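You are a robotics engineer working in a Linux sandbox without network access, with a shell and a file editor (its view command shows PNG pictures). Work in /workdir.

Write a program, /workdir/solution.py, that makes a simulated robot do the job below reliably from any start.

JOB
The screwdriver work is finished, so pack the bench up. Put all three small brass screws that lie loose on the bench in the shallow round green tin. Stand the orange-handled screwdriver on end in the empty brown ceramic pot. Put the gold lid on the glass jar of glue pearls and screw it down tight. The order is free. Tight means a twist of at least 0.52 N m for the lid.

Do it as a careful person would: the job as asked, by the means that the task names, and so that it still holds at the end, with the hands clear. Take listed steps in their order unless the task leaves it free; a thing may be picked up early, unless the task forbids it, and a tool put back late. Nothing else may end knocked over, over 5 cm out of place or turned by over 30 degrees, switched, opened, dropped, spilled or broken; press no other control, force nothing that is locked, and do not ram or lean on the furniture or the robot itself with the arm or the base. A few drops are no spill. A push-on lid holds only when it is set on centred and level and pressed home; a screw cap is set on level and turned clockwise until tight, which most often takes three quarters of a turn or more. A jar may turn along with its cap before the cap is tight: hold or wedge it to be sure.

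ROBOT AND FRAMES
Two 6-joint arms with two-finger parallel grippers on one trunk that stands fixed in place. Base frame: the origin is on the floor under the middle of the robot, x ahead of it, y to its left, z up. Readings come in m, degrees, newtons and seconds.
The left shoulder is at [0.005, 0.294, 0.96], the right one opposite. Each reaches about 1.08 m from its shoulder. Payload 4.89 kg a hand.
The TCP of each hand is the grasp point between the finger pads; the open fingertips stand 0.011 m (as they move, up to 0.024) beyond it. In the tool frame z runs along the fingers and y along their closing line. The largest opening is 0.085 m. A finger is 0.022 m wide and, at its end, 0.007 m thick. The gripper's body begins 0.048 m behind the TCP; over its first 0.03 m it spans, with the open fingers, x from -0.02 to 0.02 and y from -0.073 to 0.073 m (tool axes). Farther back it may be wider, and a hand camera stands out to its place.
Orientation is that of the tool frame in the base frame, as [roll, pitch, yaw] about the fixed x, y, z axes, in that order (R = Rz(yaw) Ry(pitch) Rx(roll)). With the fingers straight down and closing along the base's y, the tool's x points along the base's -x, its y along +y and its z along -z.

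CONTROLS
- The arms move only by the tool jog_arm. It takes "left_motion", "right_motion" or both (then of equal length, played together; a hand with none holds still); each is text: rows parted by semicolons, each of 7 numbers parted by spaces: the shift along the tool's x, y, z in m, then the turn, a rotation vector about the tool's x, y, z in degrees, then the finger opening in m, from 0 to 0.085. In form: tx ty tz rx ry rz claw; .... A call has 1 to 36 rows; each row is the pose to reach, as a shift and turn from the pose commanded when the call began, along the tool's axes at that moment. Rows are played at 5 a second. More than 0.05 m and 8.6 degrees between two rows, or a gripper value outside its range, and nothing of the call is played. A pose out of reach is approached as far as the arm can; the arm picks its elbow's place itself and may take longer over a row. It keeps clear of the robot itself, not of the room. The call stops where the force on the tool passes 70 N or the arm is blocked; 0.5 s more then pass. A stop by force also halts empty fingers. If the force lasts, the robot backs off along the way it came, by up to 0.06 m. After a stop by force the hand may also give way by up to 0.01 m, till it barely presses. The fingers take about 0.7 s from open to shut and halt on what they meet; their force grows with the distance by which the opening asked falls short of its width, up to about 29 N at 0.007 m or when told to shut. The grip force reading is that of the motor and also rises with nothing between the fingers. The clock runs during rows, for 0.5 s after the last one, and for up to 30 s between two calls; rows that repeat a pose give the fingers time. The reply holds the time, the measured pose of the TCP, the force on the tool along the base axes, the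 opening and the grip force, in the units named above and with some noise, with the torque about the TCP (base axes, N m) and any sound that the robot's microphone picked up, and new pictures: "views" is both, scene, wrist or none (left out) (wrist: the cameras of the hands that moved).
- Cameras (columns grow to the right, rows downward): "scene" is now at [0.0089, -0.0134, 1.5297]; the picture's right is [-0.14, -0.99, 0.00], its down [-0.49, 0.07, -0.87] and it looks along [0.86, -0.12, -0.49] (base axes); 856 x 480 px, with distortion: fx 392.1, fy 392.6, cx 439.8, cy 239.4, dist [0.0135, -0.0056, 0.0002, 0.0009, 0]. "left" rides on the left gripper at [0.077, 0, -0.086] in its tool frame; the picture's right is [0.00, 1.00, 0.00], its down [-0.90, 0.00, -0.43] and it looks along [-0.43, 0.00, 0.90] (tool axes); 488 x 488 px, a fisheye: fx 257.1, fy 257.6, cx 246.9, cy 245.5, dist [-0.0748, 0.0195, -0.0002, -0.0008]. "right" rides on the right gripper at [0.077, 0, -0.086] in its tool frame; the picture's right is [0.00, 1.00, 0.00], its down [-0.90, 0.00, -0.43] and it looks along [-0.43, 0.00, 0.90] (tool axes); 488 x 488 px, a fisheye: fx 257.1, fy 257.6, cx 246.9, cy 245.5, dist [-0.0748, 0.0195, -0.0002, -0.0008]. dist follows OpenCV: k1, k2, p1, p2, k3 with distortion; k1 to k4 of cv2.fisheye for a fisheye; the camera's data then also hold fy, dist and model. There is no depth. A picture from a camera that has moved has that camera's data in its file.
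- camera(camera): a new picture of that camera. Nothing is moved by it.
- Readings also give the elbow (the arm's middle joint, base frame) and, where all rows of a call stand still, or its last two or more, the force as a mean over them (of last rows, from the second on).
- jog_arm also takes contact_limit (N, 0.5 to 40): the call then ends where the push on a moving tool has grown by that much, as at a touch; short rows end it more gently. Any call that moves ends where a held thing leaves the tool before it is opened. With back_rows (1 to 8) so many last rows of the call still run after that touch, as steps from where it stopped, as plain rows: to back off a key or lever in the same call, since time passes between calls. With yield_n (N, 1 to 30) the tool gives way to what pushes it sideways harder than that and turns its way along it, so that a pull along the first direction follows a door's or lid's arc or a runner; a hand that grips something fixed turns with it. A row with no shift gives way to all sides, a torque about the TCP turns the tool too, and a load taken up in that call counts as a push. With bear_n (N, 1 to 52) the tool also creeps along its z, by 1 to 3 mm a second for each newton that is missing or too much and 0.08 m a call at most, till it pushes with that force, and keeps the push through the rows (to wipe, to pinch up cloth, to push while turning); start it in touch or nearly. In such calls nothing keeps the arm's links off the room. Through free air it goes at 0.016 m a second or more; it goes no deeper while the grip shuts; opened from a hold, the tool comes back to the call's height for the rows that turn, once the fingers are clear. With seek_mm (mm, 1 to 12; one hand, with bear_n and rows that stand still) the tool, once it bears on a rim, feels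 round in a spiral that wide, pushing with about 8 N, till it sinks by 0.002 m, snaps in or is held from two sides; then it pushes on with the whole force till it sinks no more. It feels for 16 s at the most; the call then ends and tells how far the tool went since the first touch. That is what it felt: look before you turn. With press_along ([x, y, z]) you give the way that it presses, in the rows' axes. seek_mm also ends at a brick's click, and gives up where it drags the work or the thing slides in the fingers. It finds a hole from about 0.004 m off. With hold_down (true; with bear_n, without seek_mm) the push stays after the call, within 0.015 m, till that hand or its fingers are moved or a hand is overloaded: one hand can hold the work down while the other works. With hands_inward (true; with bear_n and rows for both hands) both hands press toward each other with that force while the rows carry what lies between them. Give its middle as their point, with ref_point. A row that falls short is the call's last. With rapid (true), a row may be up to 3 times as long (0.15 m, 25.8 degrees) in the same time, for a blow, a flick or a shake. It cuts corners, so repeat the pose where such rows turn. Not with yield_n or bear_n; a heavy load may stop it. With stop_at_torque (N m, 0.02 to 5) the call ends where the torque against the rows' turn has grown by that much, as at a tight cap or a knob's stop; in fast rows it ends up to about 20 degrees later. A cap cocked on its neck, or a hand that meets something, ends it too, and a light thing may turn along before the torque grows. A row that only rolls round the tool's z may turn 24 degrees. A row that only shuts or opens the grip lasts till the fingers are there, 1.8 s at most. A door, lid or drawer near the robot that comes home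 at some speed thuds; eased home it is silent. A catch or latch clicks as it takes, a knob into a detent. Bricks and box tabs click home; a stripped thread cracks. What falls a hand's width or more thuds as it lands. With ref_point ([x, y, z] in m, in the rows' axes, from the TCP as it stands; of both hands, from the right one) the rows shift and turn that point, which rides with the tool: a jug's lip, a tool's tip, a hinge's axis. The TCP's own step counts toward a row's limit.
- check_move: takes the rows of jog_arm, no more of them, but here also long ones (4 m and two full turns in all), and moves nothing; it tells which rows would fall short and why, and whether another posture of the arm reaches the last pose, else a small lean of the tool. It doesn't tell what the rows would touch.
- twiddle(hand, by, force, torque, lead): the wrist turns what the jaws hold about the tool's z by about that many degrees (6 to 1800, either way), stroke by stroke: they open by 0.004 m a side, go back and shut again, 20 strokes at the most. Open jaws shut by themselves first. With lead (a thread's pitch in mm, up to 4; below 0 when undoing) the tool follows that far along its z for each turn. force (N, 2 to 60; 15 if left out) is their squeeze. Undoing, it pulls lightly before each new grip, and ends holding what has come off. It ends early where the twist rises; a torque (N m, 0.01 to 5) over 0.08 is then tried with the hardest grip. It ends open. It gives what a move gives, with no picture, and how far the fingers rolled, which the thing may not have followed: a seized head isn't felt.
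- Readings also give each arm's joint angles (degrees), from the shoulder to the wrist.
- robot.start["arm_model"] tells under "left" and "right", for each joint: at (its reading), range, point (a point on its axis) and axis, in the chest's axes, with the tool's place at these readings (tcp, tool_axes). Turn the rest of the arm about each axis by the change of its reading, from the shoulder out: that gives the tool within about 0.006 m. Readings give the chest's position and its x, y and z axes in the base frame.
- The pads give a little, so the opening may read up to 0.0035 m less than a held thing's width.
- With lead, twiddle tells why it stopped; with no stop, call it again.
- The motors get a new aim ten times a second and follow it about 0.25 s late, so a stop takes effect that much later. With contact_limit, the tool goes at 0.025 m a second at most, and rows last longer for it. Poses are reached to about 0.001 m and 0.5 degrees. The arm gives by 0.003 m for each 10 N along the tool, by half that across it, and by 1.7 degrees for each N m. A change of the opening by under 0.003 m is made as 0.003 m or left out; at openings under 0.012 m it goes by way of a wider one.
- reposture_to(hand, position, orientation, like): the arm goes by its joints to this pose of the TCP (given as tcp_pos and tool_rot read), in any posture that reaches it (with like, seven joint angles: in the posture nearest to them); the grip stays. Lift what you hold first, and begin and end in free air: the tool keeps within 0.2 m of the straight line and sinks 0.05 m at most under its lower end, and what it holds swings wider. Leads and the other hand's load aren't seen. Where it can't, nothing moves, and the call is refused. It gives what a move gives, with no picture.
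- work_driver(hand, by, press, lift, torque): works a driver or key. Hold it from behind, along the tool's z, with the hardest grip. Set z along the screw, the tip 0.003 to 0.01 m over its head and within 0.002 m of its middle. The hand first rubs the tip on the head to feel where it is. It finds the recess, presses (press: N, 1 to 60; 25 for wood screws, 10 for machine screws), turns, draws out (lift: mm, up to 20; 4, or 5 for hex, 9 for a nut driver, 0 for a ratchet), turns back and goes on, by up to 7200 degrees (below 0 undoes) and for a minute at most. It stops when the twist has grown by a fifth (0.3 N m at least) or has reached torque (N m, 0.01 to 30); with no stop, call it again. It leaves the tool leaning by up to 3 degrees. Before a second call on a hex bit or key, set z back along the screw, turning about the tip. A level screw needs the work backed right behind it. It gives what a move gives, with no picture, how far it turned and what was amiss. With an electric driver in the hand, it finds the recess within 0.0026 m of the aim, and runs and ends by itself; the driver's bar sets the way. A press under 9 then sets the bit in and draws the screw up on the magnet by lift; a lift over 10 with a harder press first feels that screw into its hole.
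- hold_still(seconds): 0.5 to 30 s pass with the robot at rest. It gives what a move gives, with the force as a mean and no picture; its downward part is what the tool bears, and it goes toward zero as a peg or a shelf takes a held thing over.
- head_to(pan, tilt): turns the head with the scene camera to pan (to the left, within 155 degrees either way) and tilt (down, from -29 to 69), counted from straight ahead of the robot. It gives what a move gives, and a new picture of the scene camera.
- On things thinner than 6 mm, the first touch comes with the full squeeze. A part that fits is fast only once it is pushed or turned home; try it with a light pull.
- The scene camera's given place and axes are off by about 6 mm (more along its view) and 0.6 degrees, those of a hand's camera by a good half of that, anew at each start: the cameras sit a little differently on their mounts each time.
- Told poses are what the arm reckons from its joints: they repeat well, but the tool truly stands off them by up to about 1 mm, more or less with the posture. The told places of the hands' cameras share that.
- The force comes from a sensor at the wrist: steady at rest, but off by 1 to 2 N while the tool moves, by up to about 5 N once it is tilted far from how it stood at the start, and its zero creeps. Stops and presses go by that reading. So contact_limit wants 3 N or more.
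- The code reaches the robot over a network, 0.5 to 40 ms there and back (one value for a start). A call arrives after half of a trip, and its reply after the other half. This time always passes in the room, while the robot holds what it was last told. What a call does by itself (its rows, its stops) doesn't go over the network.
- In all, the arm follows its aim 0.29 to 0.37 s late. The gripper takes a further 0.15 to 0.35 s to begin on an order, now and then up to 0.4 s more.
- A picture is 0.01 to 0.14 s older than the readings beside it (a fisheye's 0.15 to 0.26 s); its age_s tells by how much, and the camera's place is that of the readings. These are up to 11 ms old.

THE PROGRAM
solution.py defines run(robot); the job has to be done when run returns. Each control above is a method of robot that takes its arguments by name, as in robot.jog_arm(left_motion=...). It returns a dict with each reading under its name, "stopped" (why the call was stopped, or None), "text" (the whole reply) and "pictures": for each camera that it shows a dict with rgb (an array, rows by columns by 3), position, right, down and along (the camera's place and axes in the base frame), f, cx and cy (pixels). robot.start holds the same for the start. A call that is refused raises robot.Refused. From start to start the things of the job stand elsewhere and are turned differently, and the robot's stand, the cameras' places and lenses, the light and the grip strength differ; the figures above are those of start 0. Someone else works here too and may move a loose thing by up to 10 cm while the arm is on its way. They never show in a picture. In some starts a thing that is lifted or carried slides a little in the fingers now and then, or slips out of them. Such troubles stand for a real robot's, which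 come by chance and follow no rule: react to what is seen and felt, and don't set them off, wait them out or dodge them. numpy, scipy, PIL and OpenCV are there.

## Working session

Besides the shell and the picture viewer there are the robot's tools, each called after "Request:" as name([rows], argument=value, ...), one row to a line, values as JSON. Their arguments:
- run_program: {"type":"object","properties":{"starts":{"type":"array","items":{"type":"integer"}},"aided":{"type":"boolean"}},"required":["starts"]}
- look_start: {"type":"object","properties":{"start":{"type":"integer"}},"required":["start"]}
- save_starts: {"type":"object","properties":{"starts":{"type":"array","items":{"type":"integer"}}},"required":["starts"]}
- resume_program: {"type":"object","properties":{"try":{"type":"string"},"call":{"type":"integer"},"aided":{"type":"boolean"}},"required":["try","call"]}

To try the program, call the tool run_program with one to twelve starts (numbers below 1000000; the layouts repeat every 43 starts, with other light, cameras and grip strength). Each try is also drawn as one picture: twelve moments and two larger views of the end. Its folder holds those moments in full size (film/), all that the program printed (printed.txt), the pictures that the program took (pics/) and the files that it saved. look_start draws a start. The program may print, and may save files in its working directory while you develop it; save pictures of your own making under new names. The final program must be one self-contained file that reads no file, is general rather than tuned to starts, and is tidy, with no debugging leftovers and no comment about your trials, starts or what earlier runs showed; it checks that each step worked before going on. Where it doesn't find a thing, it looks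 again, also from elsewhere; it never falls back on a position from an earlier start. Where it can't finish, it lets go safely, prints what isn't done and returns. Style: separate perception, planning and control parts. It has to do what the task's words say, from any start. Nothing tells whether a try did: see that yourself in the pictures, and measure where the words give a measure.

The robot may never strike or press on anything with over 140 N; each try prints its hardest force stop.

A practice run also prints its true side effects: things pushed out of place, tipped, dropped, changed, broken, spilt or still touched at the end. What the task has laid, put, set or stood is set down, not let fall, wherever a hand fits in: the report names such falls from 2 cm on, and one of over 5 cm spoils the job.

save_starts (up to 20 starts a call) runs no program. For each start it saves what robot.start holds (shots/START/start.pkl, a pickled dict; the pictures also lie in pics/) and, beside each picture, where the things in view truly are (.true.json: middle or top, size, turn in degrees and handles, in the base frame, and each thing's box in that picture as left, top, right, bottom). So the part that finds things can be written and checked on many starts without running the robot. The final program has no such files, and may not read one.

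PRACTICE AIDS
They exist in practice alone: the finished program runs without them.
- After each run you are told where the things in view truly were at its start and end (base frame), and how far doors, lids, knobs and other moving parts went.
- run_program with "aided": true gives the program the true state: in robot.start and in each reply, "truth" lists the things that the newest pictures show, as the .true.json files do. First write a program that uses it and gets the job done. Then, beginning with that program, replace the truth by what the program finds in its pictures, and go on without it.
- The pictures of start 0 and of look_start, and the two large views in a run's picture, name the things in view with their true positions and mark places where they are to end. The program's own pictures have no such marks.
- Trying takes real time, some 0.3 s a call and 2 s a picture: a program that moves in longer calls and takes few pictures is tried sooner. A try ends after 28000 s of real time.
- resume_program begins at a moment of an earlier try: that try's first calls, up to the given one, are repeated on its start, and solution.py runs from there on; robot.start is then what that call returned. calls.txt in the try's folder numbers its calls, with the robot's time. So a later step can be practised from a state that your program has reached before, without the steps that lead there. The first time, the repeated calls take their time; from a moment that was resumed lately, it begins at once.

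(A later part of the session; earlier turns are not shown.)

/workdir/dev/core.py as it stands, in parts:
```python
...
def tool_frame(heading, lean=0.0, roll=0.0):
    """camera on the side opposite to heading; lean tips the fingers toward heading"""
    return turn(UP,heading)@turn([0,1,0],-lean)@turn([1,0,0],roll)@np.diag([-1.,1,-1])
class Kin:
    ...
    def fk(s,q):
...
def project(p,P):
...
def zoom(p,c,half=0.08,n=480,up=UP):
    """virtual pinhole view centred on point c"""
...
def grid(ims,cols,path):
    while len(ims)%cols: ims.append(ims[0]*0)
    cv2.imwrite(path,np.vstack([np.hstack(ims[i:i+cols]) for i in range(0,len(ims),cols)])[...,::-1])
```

View /workdir/dev/v.png

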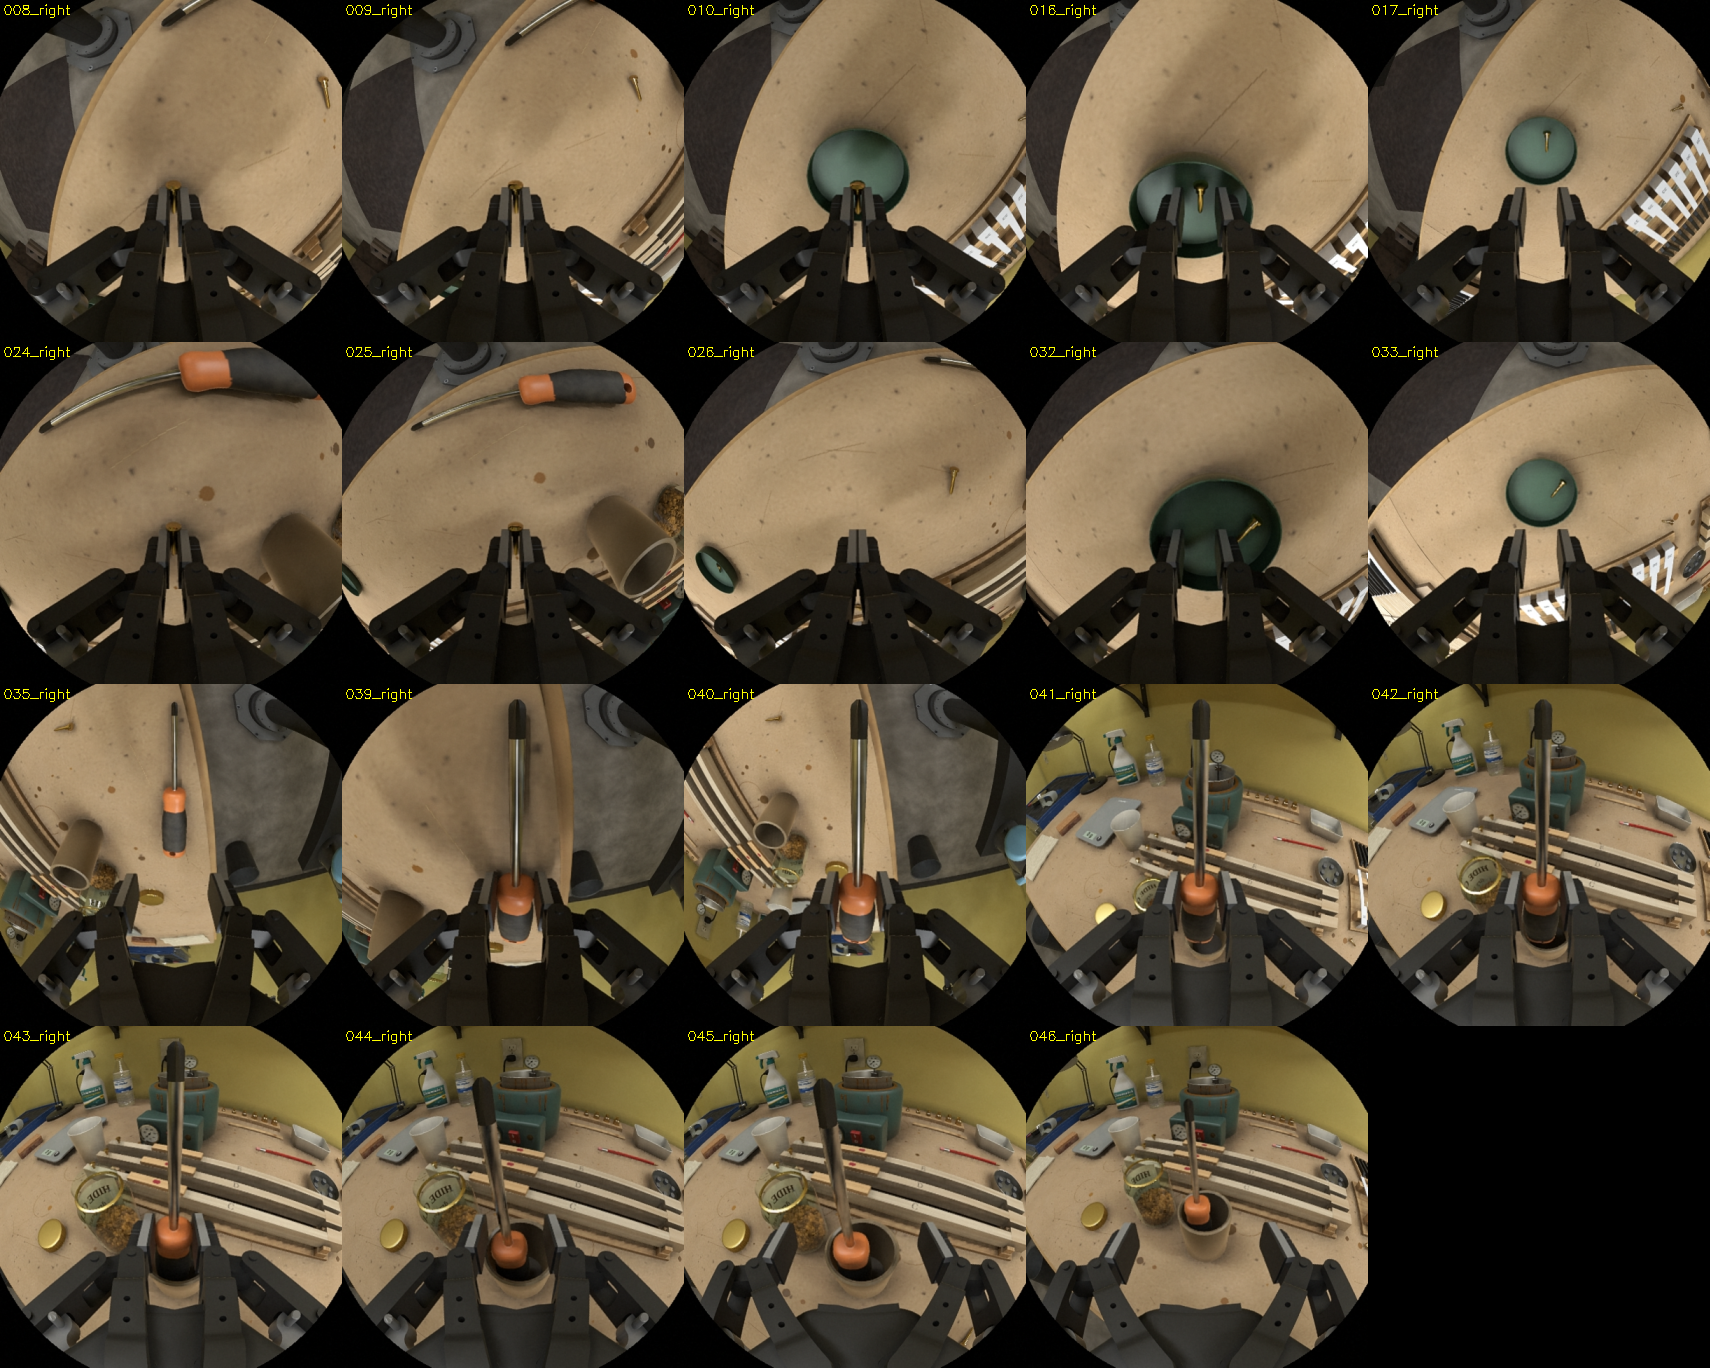

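```bash
cd /workdir; cat > src/00_head.py <<'E'
"""Packs up the bench: screws into the tin, screwdriver into the pot, lid tight on the glue jar.

The file has five parts: geometry, perception (pictures to a model of the bench), planning (that
model to reachable, collision-free poses), control (poses to robot calls) and the job itself.
Lengths are in metres, angles in degrees, positions in the robot's base frame.
"""
import itertools
import math
from dataclasses import dataclass, field, replace

import cv2
import numpy as np
from scipy import ndimage, optimize
from scipy.spatial.transform import Rotation

E
cat > src/10_geometry.py <<'E'

# ======================================================================================
# Geometry
# ======================================================================================

FORWARD, LEFT, UP = np.eye(3)


def unit(vector):
    return np.asarray(vector, float) / np.linalg.norm(vector)


def wrap(angle):
    return (angle + 180.0) % 360.0 - 180.0


def direction(heading):
    """Level unit vector(s) at the given heading(s)."""
    angle = np.radians(heading)
    return np.stack([np.cos(angle), np.sin(angle), np.zeros_like(angle)], axis=-1)


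def heading_of(vector):
    return math.degrees(math.atan2(vector[1], vector[0]))


def apart(a, b):
    """Level distance between two points."""
    return math.hypot(a[0] - b[0], a[1] - b[1])


def at_height(point, z):
    return np.array([point[0], point[1], z])


def turn(axis, angle):
    return Rotation.from_rotvec(unit(axis) * angle, degrees=True).as_matrix()


def tool_axes(heading, lean=0.0, roll=0.0):
    """Fingers down, closing across `heading`, the camera on the side that faces away from it.

    `lean` swings the fingers toward the heading, `roll` swings them to its left.
    """
    return Rotation.from_euler("xyz", [180.0 + roll, lean, heading + 180.0], degrees=True).as_matrix()


def make_pose(position, axes):
    pose = np.eye(4)
    pose[:3, :3], pose[:3, 3] = axes, position
    return pose


def pose_holding(point, axes, local):
    """The pose with these axes that brings the tool-frame point `local` to `point`."""
    return make_pose(point - axes @ np.asarray(local, float), axes)


def shifted(pose, shift):
    return make_pose(pose[:3, 3] + shift, pose[:3, :3])


def rolled(pose, angle):
    """The pose turned about its own z: clockwise from above when the fingers point down."""
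    return make_pose(pose[:3, 3], pose[:3, :3] @ turn(UP, angle))


def transform(pose, points):
    return np.asarray(points) @ pose[:3, :3].T + pose[:3, 3]


def pose_gap(a, b):
    """Distance and angle between two poses."""
    cosine = (np.trace(a[:3, :3].T @ b[:3, :3]) - 1) / 2
    return np.linalg.norm(b[:3, 3] - a[:3, 3]), math.degrees(math.acos(np.clip(cosine, -1, 1)))


def straight(start, end, step=0.03, swing=6.0):
    """Evenly spaced poses on the straight way from `start` (left out) to `end`."""
    length, angle = pose_gap(start, end)
    count = max(1, math.ceil(length / step), math.ceil(angle / swing))
    share = np.arange(1, count + 1)[:, None] / count
    rotation = Rotation.from_matrix(start[:3, :3].T @ end[:3, :3]).as_rotvec()
    poses = np.tile(np.eye(4), (count, 1, 1))
    poses[:, :3, :3] = start[:3, :3] @ Rotation.from_rotvec(share * rotation).as_matrix()
    poses[:, :3, 3] = start[:3, 3] + share * (end[:3, 3] - start[:3, 3])
    return poses


def through(stations, step=0.03, swing=6.0):
    """Poses along straight legs between the stations, the first one left out."""
    return np.concatenate([straight(a, b, step, swing) for a, b in zip(stations, stations[1:])])


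def balls_along(start, end, radius, count):
    """Rows of (x, y, z, radius) for balls strung from `start` to `end`."""
    return np.column_stack([np.linspace(start, end, count), np.full(count, radius)])

E
cat > src/30_arm.py <<'E'

# ======================================================================================
# Planning
# ======================================================================================

OPEN = 0.085
CAMERA_PLACE = np.array([0.077, 0.0, -0.086])
CAMERA_SIGHT = unit([-0.43, 0.0, 0.90])
TURNING_JOINTS = [0, 1, 3, 4, 5, 6]
PARKED = np.array([-48.0, -12.0, 84.0, 72.0, 90.0, -48.0])


def fingertip(opening):
    """How far the fingertips stand beyond the TCP; they advance as the fingers close."""
    return float(np.interp(opening, [0.015, 0.03, 0.045, 0.058, 0.07, 0.085],
                           [0.0242, 0.0234, 0.0215, 0.0191, 0.0157, 0.0107]))


def finger_balls(opening):
    """The two pads, as balls in the tool frame."""
    tip, y = fingertip(opening) - 0.0035, opening / 2 + 0.0035
    return np.vstack([balls_along([x, side * y, tip], [x, side * y, tip - 0.032], 0.0037, 5)
                      for side in (-1, 1) for x in (-0.0075, 0.0, 0.0075)])


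def hand_balls(opening):
    """Linkages, body and camera, as balls in the tool frame."""
    tip, half = fingertip(opening), opening / 2
    parts = [balls_along([0, 0, -0.105], [0, 0, -0.20], 0.044, 5),
             balls_along([0.03, 0, -0.12], [0.075, 0, -0.11], 0.015, 3),
             [[0.0, 0.0, -0.08, 0.031]]]
    for side in (-1, 1):
        knuckle = [side * (half + 0.016), tip - 0.046]
        elbow = [side * (0.047 + 0.35 * half), -0.066 - 0.35 * half]
        parts.append(balls_along([0, side * (half + 0.007), tip - 0.018],
                                 [0, side * (half + 0.009), tip - 0.04], 0.009, 3))
        parts.append([[0, side * 0.022, -0.066, 0.019], [0, side * 0.025, -0.09, 0.025],
                      [0.084, side * 0.008, -0.099, 0.02]])
        for x in (-0.007, 0.007):
            parts.append(balls_along([x, *knuckle], [x, *elbow], 0.013, 4))
            parts.append(balls_along([x, side * (half + 0.006), tip - 0.046],
                                     [x, side * 0.02, -0.06], 0.012, 3))
    return np.vstack(parts)


class Arm:
    """Closed-form kinematics of one six-joint arm, for batches of postures or poses."""

    def __init__(self, start, side):
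        model, chest = start["arm_model"][side], np.array(start["chest position"])
        point = np.array(model["point"])[TURNING_JOINTS] + chest
        axis = np.array(model["axis"])[TURNING_JOINTS]
        reach = np.array(model["tcp"]) + chest - point[4]
        self.mirror = 1 if side == "left" else -1
        self.base = point[0]
        self.upper = np.linalg.norm(np.cross(point[2] - point[1], axis[1]))
        self.fore = np.linalg.norm(np.cross(point[3] - point[2], axis[1]))
        self.upper_offset = (point[1] - point[0]) @ axis[1]
        self.wrist_offset = (point[4] - point[0]) @ axis[1]
        self.wrist, self.tool = abs(reach @ axis[4]), abs(reach @ axis[5])
        self.limits = np.array(model["range"])[TURNING_JOINTS]

    def _chain(self, joints):
        angle = np.radians(joints)[..., None]
        out = direction(-self.mirror * joints[..., 0])
        across = np.cross(UP, out)

        def pitched(pitch):
            return out * np.sin(pitch) + UP * np.cos(pitch)

        shoulder, bend, pitch, swing, spin = (angle[..., i, :] for i in range(1, 6))
        elbow = self.base + self.upper * pitched(shoulder)
        first = elbow + self.fore * pitched(shoulder + bend)
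        second = first + self.wrist_offset * across
        link = pitched(shoulder + bend - pitch + np.pi / 2)
        third = second + self.wrist * link
        z = -pitched(shoulder + bend - pitch) * np.sin(swing) - self.mirror * across * np.cos(swing)
        x = -link * np.cos(spin) + self.mirror * np.cross(z, link) * np.sin(spin)
        return across, elbow, first, second, third, x, z

    def poses(self, joints):
        *_, third, x, z = self._chain(joints)
        poses = np.zeros(joints.shape[:-1] + (4, 4))
        poses[..., :3, :] = np.stack([x, np.cross(z, x), z, third + self.tool * z], axis=-1)
        poses[..., 3, 3] = 1.0
        return poses

    def link_balls(self, joints):
        """Centres (..., n, 3) and radii (n,) of balls that cover the links."""
        across, elbow, first, second, third, _, _ = self._chain(joints)
        shoulder, knee = self.base + self.upper_offset * across, elbow + self.upper_offset * across
        centres = [shoulder + (knee - shoulder) * t for t in (0.4, 0.6, 0.8, 1.0)]
        centres += [elbow + (first - elbow) * t for t in np.linspace(0, 1, 8)]
        centres += [(first + second) / 2, second, (second + third) / 2, third]
        radii = [0.06] * 3 + [0.08, 0.08] + [0.05] * 6 + [0.062, 0.048, 0.064, 0.048, 0.064]
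        return np.stack(centres, axis=-2), np.array(radii)

    def solve(self, poses, wrist=1):
        """Elbow-up joint angles for the poses, NaN where out of reach; `wrist` -1 flips the wrist."""
        x, z = poses[..., :3, 0], poses[..., :3, 2]
        centre = poses[..., :3, 3] - self.tool * z - self.base

        def dot(a, b):
            return np.sum(a * b, axis=-1)

        with np.errstate(invalid="ignore"):
            heading = np.arctan2(centre[..., 1], centre[..., 0]) - np.arcsin(
                self.wrist_offset / np.hypot(centre[..., 0], centre[..., 1]))
            out = direction(np.degrees(heading))
            swing = wrist * np.arccos(np.clip(-self.mirror * dot(z, np.cross(UP, out)), -1, 1))
            dip = np.arctan2(-wrist * dot(z, out), -wrist * z[..., 2])
            link = out * np.cos(dip)[..., None] - UP * np.sin(dip)[..., None]
            end = centre - self.wrist * link
            ahead, above = dot(end, out), end[..., 2]
            bend = np.arccos((ahead ** 2 + above ** 2 - self.upper ** 2 - self.fore ** 2)
                             / (2 * self.upper * self.fore))
            shoulder = np.arctan2(ahead, above) - np.arctan2(
                self.fore * np.sin(bend), self.upper + self.fore * np.cos(bend))
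            spin = np.arctan2(self.mirror * dot(x, np.cross(z, link)), -dot(x, link))
            joints = np.degrees(np.stack([-self.mirror * heading, shoulder, bend,
                                          shoulder + bend - dip, swing, spin], axis=-1))
            middle = self.limits.mean(axis=1)
            return middle + wrap(joints - middle)

    def slack(self, joints):
        """Degrees left to the nearest joint limit or singular posture; negative if unusable."""
        to_limit = np.minimum(joints - self.limits[:, 0], self.limits[:, 1] - joints).min(axis=-1)
        to_singular = np.minimum(joints[..., 2] - 8.0, np.abs(joints[..., 4]) - 10.0)
        return np.nan_to_num(np.minimum(to_limit, to_singular) - 4.0, nan=-90.0)

E
cat > dev/t1.py <<'E'
import sys; sys.path.insert(0,'/workdir/dev')
import core, pickle
exec(''.join(open('/workdir/src/'+f).read() for f in ['00_head.py','10_geometry.py','30_arm.py']))
s=pickle.load(open('/workdir/shots/0/start.pkl','rb'))
for h in ('left','right'):
    A=Arm(s,h); K=core.Kin(s,h)
    q=np.random.uniform([-60,-20,20,0,20,-170],[60,60,120,200,160,170],(200,6))
    T=A.poses(q)
    assert all(np.allclose(T[i,:3,3],K.fk(q[i])[0]) and np.allclose(T[i,:3,:3],K.fk(q[i])[1]) for i in range(200))
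    print(np.nanmedian(np.abs(A.solve(T)-q).max(1)), (np.abs(A.solve(T)-q).max(1)<1e-4).mean())
    q[:,4]*=-1; print((np.abs(A.solve(A.poses(q),-1)-q).max(1)<1e-4).mean())
for a in [(30,20,0),(100,-40,10),(0,0,15)]: print(np.abs(tool_axes(*a)-core.tool_frame(*a)).max(), tool_axes(*a)[:,2], core.tool_frame(*a)[:,2])
L=pickle.load(open('/workdir/runs/004_start0/log.pkl','rb'))
ims=[]
A=Arm(s,'left')
for r,hd,w in zip([r for r in L if list(r['pictures'])==['right']],(0,90,90,90,90),(.085,.085,.06,.03,0)):
    if w==.06: continue
    p=r['pictures']['right']; T=make_pose([0.55,0.05,1.2],tool_axes(hd))
    im,to=core.zoom(p,[0.55,0.05,1.27],0.13,700)
    im=np.clip(im.astype(float)**0.6*9.5,0,255).astype('u1')
    for b in np.vstack([finger_balls(w),hand_balls(w)]):
        c=transform(T,b[:3]); u=to(c); rad=np.linalg.norm(to(c+b[3]*UP)-u)
        cv2.circle(im,(int(u[0]),int(u[1])),int(rad),(255,0,0),1)
    ims.append(im)
core.grid(ims,2,'/workdir/dev/v.png')
E
python3 dev/t1.py
```

```text
Traceback (most recent call last):
  File "/workdir/dev/t1.py", line 9, in <module>
    assert all(np.allclose(T[i,:3,3],K.fk(q[i])[0]) and np.allclose(T[i,:3,:3],K.fk(q[i])[1]) for i in range(200))
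           ~~~^^^^^^^^^^^^^^^^^^^^^^^^^^^^^^^^^^^^^^^^^^^^^^^^^^^^^^^^^^^^^^^^^^^^^^^^^^^^^^^^^^^^^^^^^^^^^^^^^^^^
AssertionError
```

View /workdir/dev/v.png

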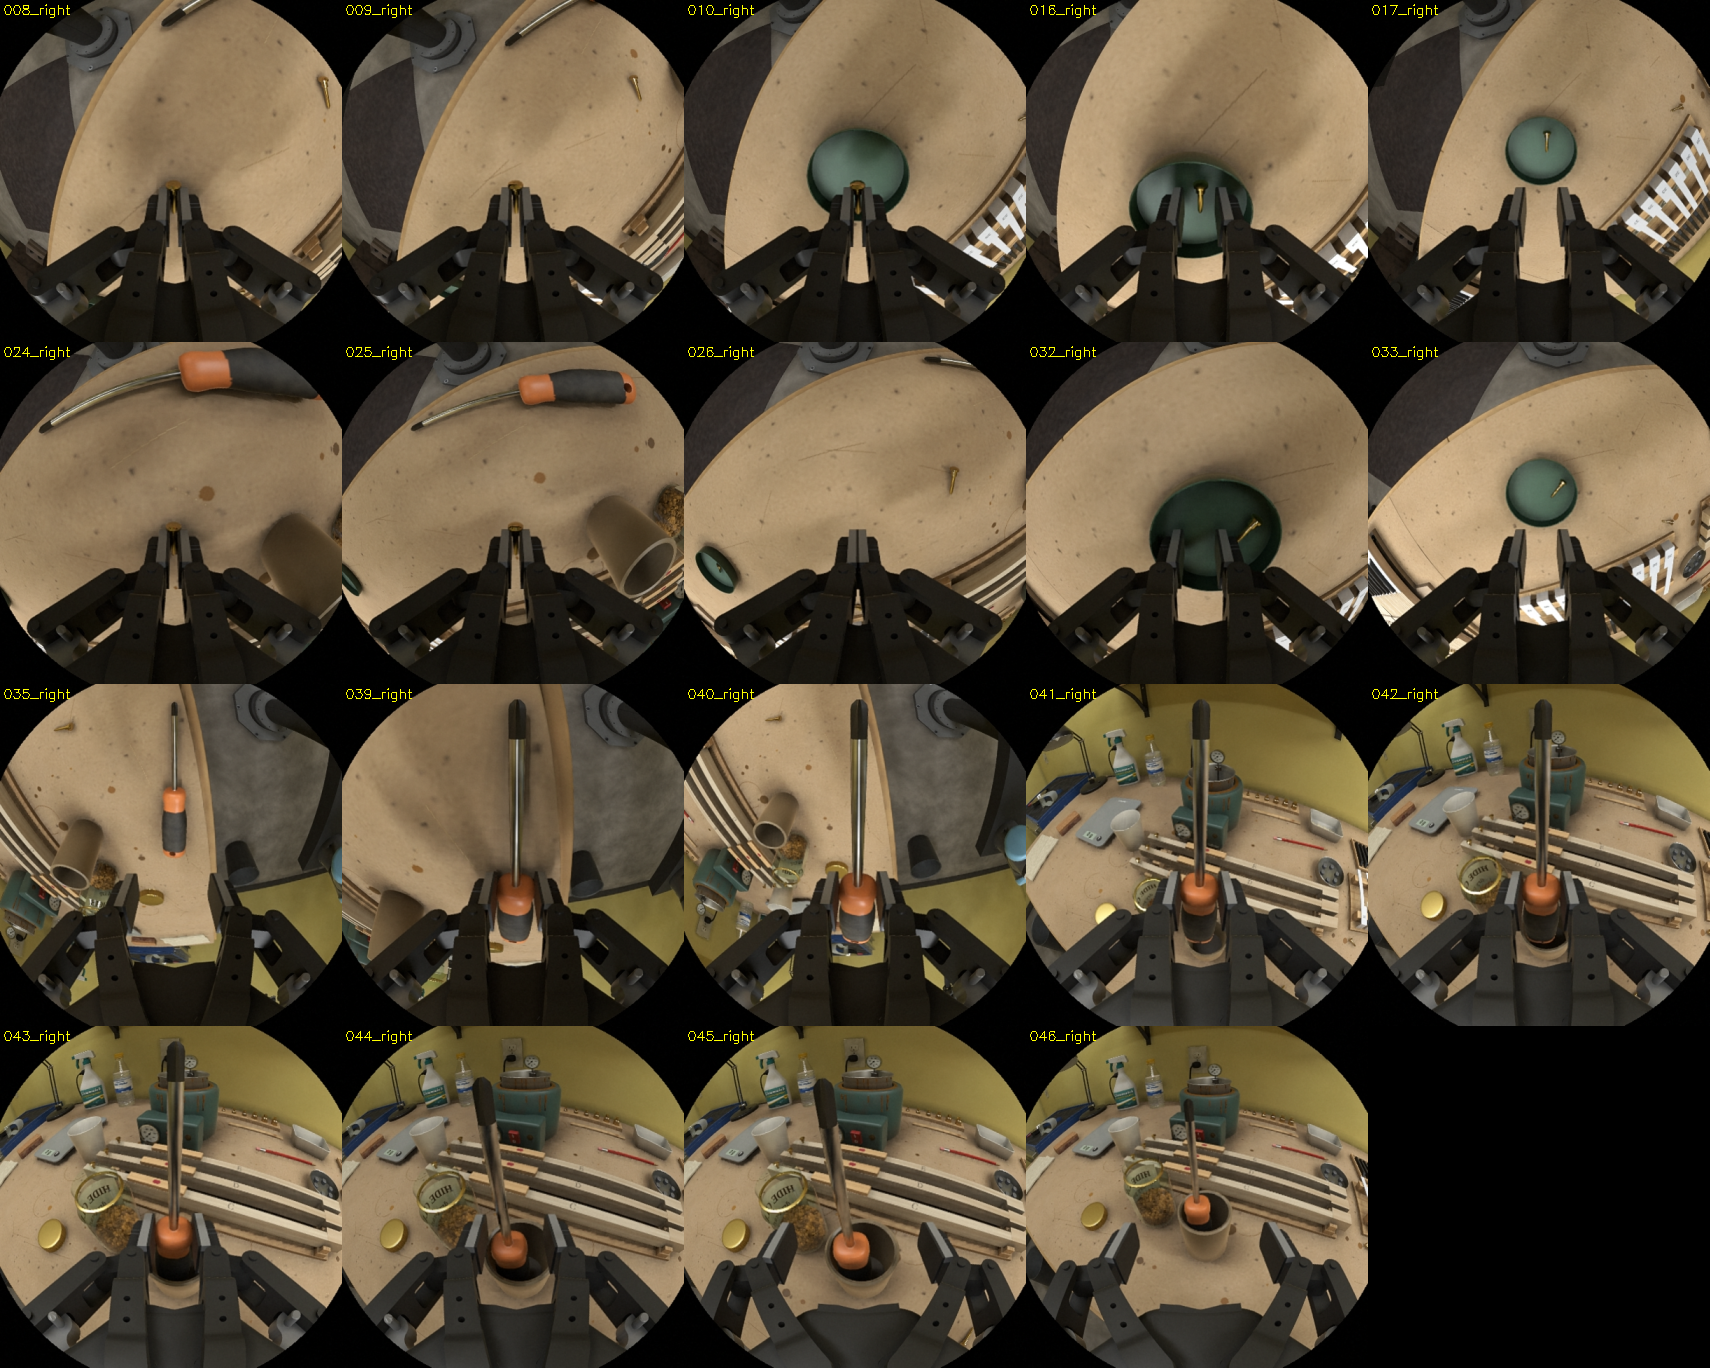

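```bash
cd /workdir; sed -i 's/K.fk(q\[i\])\[0\])/K.fk(q[i])[0],atol=2e-4)/' dev/t1.py; python3 dev/t1.py
```

```text
2.842170943040401e-14 0.98
0.98
2.842170943040401e-14 0.985
0.985
2.220446049250313e-16 [ 0.29619813  0.17101007 -0.93969262] [ 0.29619813  0.17101007 -0.93969262]
0.3420201433256686 [ 0.28093323 -0.5932515  -0.75440651] [-0.06108692 -0.65355888 -0.75440651]
0.5176380902050415 [-3.16961915e-17 -2.58819045e-01 -9.65925826e-01] [ 0.          0.25881905 -0.96592583]
```

```bash
cd /workdir; sed -i 's/\[180.0 + roll, lean/[180.0 - roll, lean/' src/10_geometry.py; python3 dev/t1.py | tail -3 | cut -c1-30; python3 -c "
import cv2; i=cv2.imread('dev/v.png'); cv2.imwrite('dev/v.png',cv2.resize(i,None,fx=.75,fy=.75,interpolation=cv2.INTER_AREA))"
```

```text
2.220446049250313e-16 [ 0.2961
2.0816681711721685e-16 [-0.061
2.7755575615628914e-16 [ 3.169
```

View /workdir/dev/v.png

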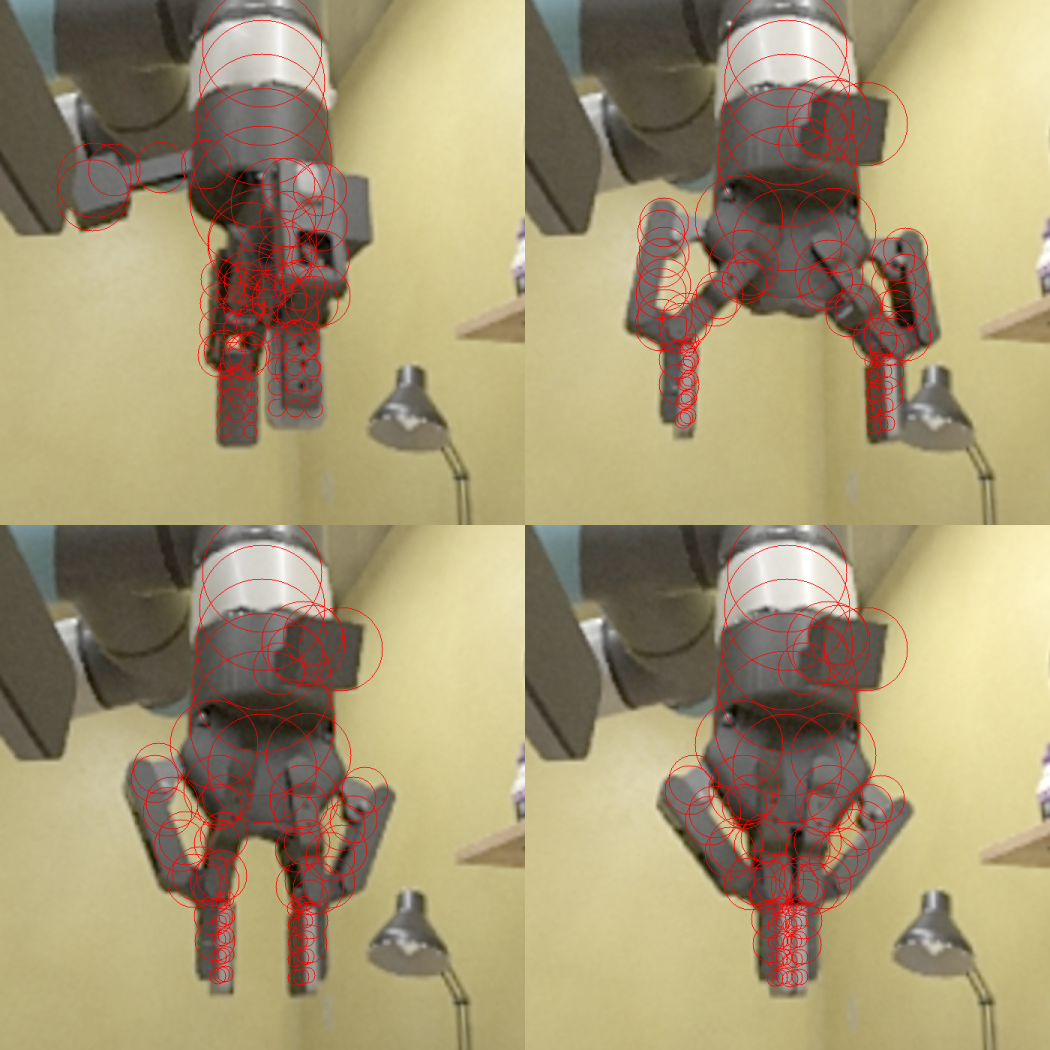

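```bash
cd /workdir; python3 - <<'E'
s=open('src/30_arm.py').read()
a=s.index('def finger_balls'); b=s.index('class Arm')
s=s[:a]+'''def finger_balls(opening):
    """The two pads and their backing, as balls in the tool frame."""
    tip, half = fingertip(opening), opening / 2
    parts = []
    for side in (-1, 1):
        pad, back = side * (half + 0.0035), side * (half + 0.007)
        for x in (-0.0075, 0.0, 0.0075):
            parts.append(balls_along([x, pad, tip - 0.0035], [x, pad, tip - 0.012], 0.0037, 2))
        for x in (-0.0045, 0.0045):
            parts.append(balls_along([x, back, tip - 0.012], [x, back, tip - 0.034], 0.007, 4))
    return np.vstack(parts)


def hand_balls(opening):
    """Linkages, body and camera, as balls in the tool frame."""
    tip, half = fingertip(opening), opening / 2
    parts = [balls_along([0, 0, -0.11], [0, 0, -0.20], 0.042, 5),
             balls_along([0.035, 0, -0.105], [0.06, 0, -0.10], 0.013, 2),
             [[0, 0, -0.08, 0.031], [-0.032, 0, -0.095, 0.02], [0.081, 0, -0.096, 0.023]]]
    for side in (-1, 1):
        parts.append([[0, side * 0.02, -0.066, 0.019], [0, side * 0.022, -0.09, 0.023]])
        for x in (-0.007, 0.007):
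            parts.append(balls_along([x, side * (half + 0.02), tip - 0.05],
                                     [x, side * (0.054 + 0.1 * half), -0.074 - 0.3 * half], 0.012, 4))
            parts.append(balls_along([x, side * (half + 0.008), tip - 0.046],
                                     [x, side * 0.02, -0.06], 0.011, 3))
    return np.vstack(parts)


'''+s[b:]
open('src/30_arm.py','w').write(s)
E
cat > src/50_control.py <<'E'

# ======================================================================================
# Control
# ======================================================================================

ROWS_PER_CALL = 36
SHUT = 0.0
TOUCH = 4.0


class Slipped(Trouble):
    """The held thing has left the fingers."""


class Rig:
    """The robot and its latest readings."""

    def __init__(self, robot):
        self.robot = robot
        self.readings = dict(robot.start)

    def call(self, control, **arguments):
        try:
            reply = getattr(self.robot, control)(**arguments)
        except self.robot.Refused as refusal:
            raise Trouble(f"{control} was refused: {refusal}") from refusal
        self.readings.update(reply)
        return reply


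class Hand:
    """Moves one arm and its gripper, and reads its sensors."""

    def __init__(self, rig, side):
        self.rig, self.side = rig, side
        self.arm = Arm(rig.robot.start, side)
        self.opening = min(self.width, OPEN)

    def _reading(self, name):
        return self.rig.readings[f"{self.side}_{name}"]

    @property
    def pose(self):
        axes = Rotation.from_euler("xyz", self._reading("tool_rot"), degrees=True).as_matrix()
        return make_pose(self._reading("tcp_pos"), axes)

    @property
    def joints(self):
        return np.array(self._reading("joint angles"))[TURNING_JOINTS]

    @property
    def width(self):
        return self._reading("width")

    def _jog(self, poses, **options):
        local = np.linalg.inv(self.pose) @ poses
        rows = np.column_stack([local[:, :3, 3],
                                Rotation.from_matrix(local[:, :3, :3]).as_rotvec(degrees=True),
                                np.full(len(poses), self.opening)])
        text = ";".join(" ".join(f"{value:.5f}" for value in row) for row in rows)
        stopped = self.rig.call("jog_arm", **{f"{self.side}_motion": text}, **options)["stopped"]
        if stopped and "left the tool" in stopped:
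            raise Slipped("the held thing slipped out of the fingers")
        if stopped and "asked" not in stopped:
            raise Trouble(f"the {self.side} arm was stopped: {stopped}")
        return bool(stopped)

    def follow(self, poses, **options):
        """Plays the poses and comes to rest; True if a touch or twist that was asked for ended it."""
        poses = np.concatenate([poses, poses[-1:]])
        for part in np.array_split(poses, math.ceil(len(poses) / ROWS_PER_CALL)):
            if self._jog(part, **options):
                return True
        length, angle = pose_gap(self.pose, poses[-1])
        if length > 0.015 or angle > 5.0:
            raise Trouble(f"the {self.side} arm fell short by {length:.3f} m, {angle:.0f} degrees")
        return False

    def move(self, pose, step=0.03):
        self.follow(straight(self.pose, pose, step))

    def feel(self, pose, step=0.002):
        """Goes straight toward the pose; True if it touched something on the way."""
        return self.follow(straight(self.pose, pose, step), contact_limit=TOUCH)

    def set_opening(self, opening):
        self.opening = opening
        self._jog(np.array([self.pose] * 3))
        return self.width

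E
cat > dev/collect.py <<'E'
import pickle
def jpath(arm,q0,q1):
    n=2
    while True:
        T=arm.poses(np.linspace(q0,q1,n+1))
        if all((lambda g:g[0]<0.042 and g[1]<7.5)(pose_gap(a,b)) for a,b in zip(T,T[1:])): return T[1:]
        n+=1
def run(robot):
    rig=Rig(robot); H={s:Hand(rig,s) for s in ('left','right')}; log=[]
    for h in H.values(): h.follow(jpath(h.arm,h.joints,PARKED))
    r=rig.call('head_to',pan=-5,tilt=38); log.append(('scene',r,None))
    p=r['pictures']['scene']
    xs=np.arange(0.42,0.8,0.002); ys=np.arange(-0.4,0.4,0.01)
    P=np.stack(np.meshgrid(xs,ys,[0.935],indexing='ij'),-1)[:,:,0]-p['position']
    u=(P@p['right'])/(P@p['along'])*p['f']+p['cx']; v=(P@p['down'])/(P@p['along'])*p['fy']+p['cy']
    g=np.median(cv2.remap(p['rgb'].mean(2).astype('f4'),u.astype('f4'),v.astype('f4'),1),axis=1)
    ref=np.median(g[-30:]); edge=xs[np.nonzero(g<0.75*ref)[0].max()]; print('edge',edge)
    for side,views in (('left',((0.38,-90),(0.22,0),(0.04,110))),('right',((-0.54,90),(-0.38,0),(-0.21,90),(-0.04,-110)))):
        h=H[side]
        for y,hd in views:
            for back in np.arange(0,0.3,0.01):
                c=np.array([edge+0.15,y,0.935+0.25]); c[:2]-=back*unit((c-h.arm.base)[:2])
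                T=pose_holding(c,tool_axes(hd),CAMERA_PLACE); q=h.arm.solve(T)
                if h.arm.slack(q)>8: break
            h.follow(jpath(h.arm,h.joints,q))
            log.append((side,rig.call('camera',camera=side),h.pose)); print(side,y,back,rig.readings['time'])
        h.follow(jpath(h.arm,h.joints,PARKED))
    pickle.dump(log,open('log.pkl','wb'))
E
cat > dev/trouble.py <<'E'
class Trouble(Exception): pass
E
cat src/00_head.py src/10_geometry.py src/30_arm.py dev/trouble.py src/50_control.py dev/collect.py > solution.py
```

```text
(no output)
```

Request:
run_program(starts=[2,3], aided=true)

```text
start 2: the program ran to its end; ended at 47 s after 19 calls; force stops 0; side effects: none; picture: runs/010_start2/film.png
truly, at the start (base frame, m): green tin middle [0.736, -0.439, 0.945], turned -71.0 degrees; cross screwdriver middle [0.747, -0.019, 0.95], turned 121.0 degrees; brush jar middle [0.858, -0.238, 0.977], turned 92.0 degrees; jar of glue pearls middle [0.86, 0.1, 0.989], turned -90.0 degrees
truly, at the end (base frame, m): spare capstan middle [0.761, -0.144, 0.94], turned 81.0 degrees; green tin middle [0.736, -0.439, 0.945], turned -71.0 degrees; spare capstan middle [0.888, -0.135, 0.94], turned -85.0 degrees; cross screwdriver middle [0.747, -0.019, 0.95], turned 121.0 degrees; brush jar middle [0.858, -0.238, 0.977], turned 92.0 degrees; jar of glue pearls middle [0.86, 0.1, 0.989], turned -90.0 degrees
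truly, parts that move: glue pot switch turns from -14 (shut) to 14 (open) degrees: -14 at the start, -14 to -14 on the way, -14 at the end; kitchen scale tare button slides from 0 (shut) to 2 (open) mm: -0 at the start, -0 to -0 on the way, -0 at the end; liner thermometer needle turns from 0 (shut) to 270 (open) degrees: 0 at the start, 0 to 0 on the way, 0 at the end; jacket thermometer needle turns from 0 (shut) to 270 (open) degrees: 0 at the start, 0 to 0 on the way, 0 at the end
edge 0.6820000000000002
left 0.38 0.0 12.4
left 0.22 0.06 15.7
left 0.04 0.0 19.6
right -0.54 0.0 28.8
right -0.38 0.04 32.3
right -0.21 0.01 35.6
right -0.04 0.0 42.0

start 3: the program ran to its end; ended at 47 s after 19 calls; force stops 0; side effects: none; picture: runs/010_start3/film.png
truly, at the start (base frame, m): green tin middle [0.888, -0.298, 0.945], turned 132.0 degrees; cross screwdriver middle [0.734, 0.18, 0.95], turned -101.0 degrees; brush jar middle [0.869, 0.008, 0.977], turned 108.0 degrees; jar of glue pearls middle [0.923, 0.308, 0.989], turned -163.0 degrees
truly, at the end (base frame, m): green tin middle [0.888, -0.298, 0.945], turned 132.0 degrees; spare capstan middle [0.74, 0.029, 0.94], turned 16.0 degrees; cross screwdriver middle [0.734, 0.18, 0.95], turned -101.0 degrees; brush jar middle [0.869, 0.008, 0.977], turned 108.0 degrees; jar of glue pearls middle [0.923, 0.308, 0.989], turned -163.0 degrees
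truly, parts that move: glue pot switch turns from -14 (shut) to 14 (open) degrees: -14 at the start, -14 to -14 on the way, -14 at the end; kitchen scale tare button slides from 0 (shut) to 2 (open) mm: -0 at the start, -0 to -0 on the way, -0 at the end; jacket thermometer needle turns from 0 (shut) to 270 (open) degrees: 0 at the start, 0 to 0 on the way, 0 at the end
edge 0.6820000000000002
left 0.38 0.0 12.5
left 0.22 0.06 16.0
left 0.04 0.0 19.9
right -0.54 0.0 29.1
right -0.38 0.04 32.4
right -0.21 0.01 35.7
right -0.04 0.0 42.0
```

```bash
cd /workdir/dev; python3 - <<'E'
from core import *
L=pickle.load(open('../runs/010_start2/log.pkl','rb'))
ims=[]
for side,r,T in L:
    p=r['pictures'][side]
    xs=np.arange(1.08,0.6,-0.0012); 
    yc=p['position'][1]
    ys=np.arange(yc+0.27,yc-0.27,-0.0012)[:450]
    X,Y=np.meshgrid(xs,ys,indexing='ij'); uv=project(p,np.stack([X,Y,X*0+0.935],-1)).astype('f4')
    ims.append(cv2.remap(p['rgb'],uv[...,0],uv[...,1],cv2.INTER_LINEAR))
    print([t['name'] for t in r['truth'] if 'capstan' in t['name'] or t['name']=='lid'])
grid(ims[1:7],3,'v.png')
E
```

```text
[]
['lid']
['spare capstan', 'spare capstan', 'lid']
['spare capstan', 'spare capstan', 'lid']
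['spare capstan', 'spare capstan']
['spare capstan', 'spare capstan', 'spare capstan']
['spare capstan', 'spare capstan', 'spare capstan']
['spare capstan', 'spare capstan', 'spare capstan', 'lid']
```

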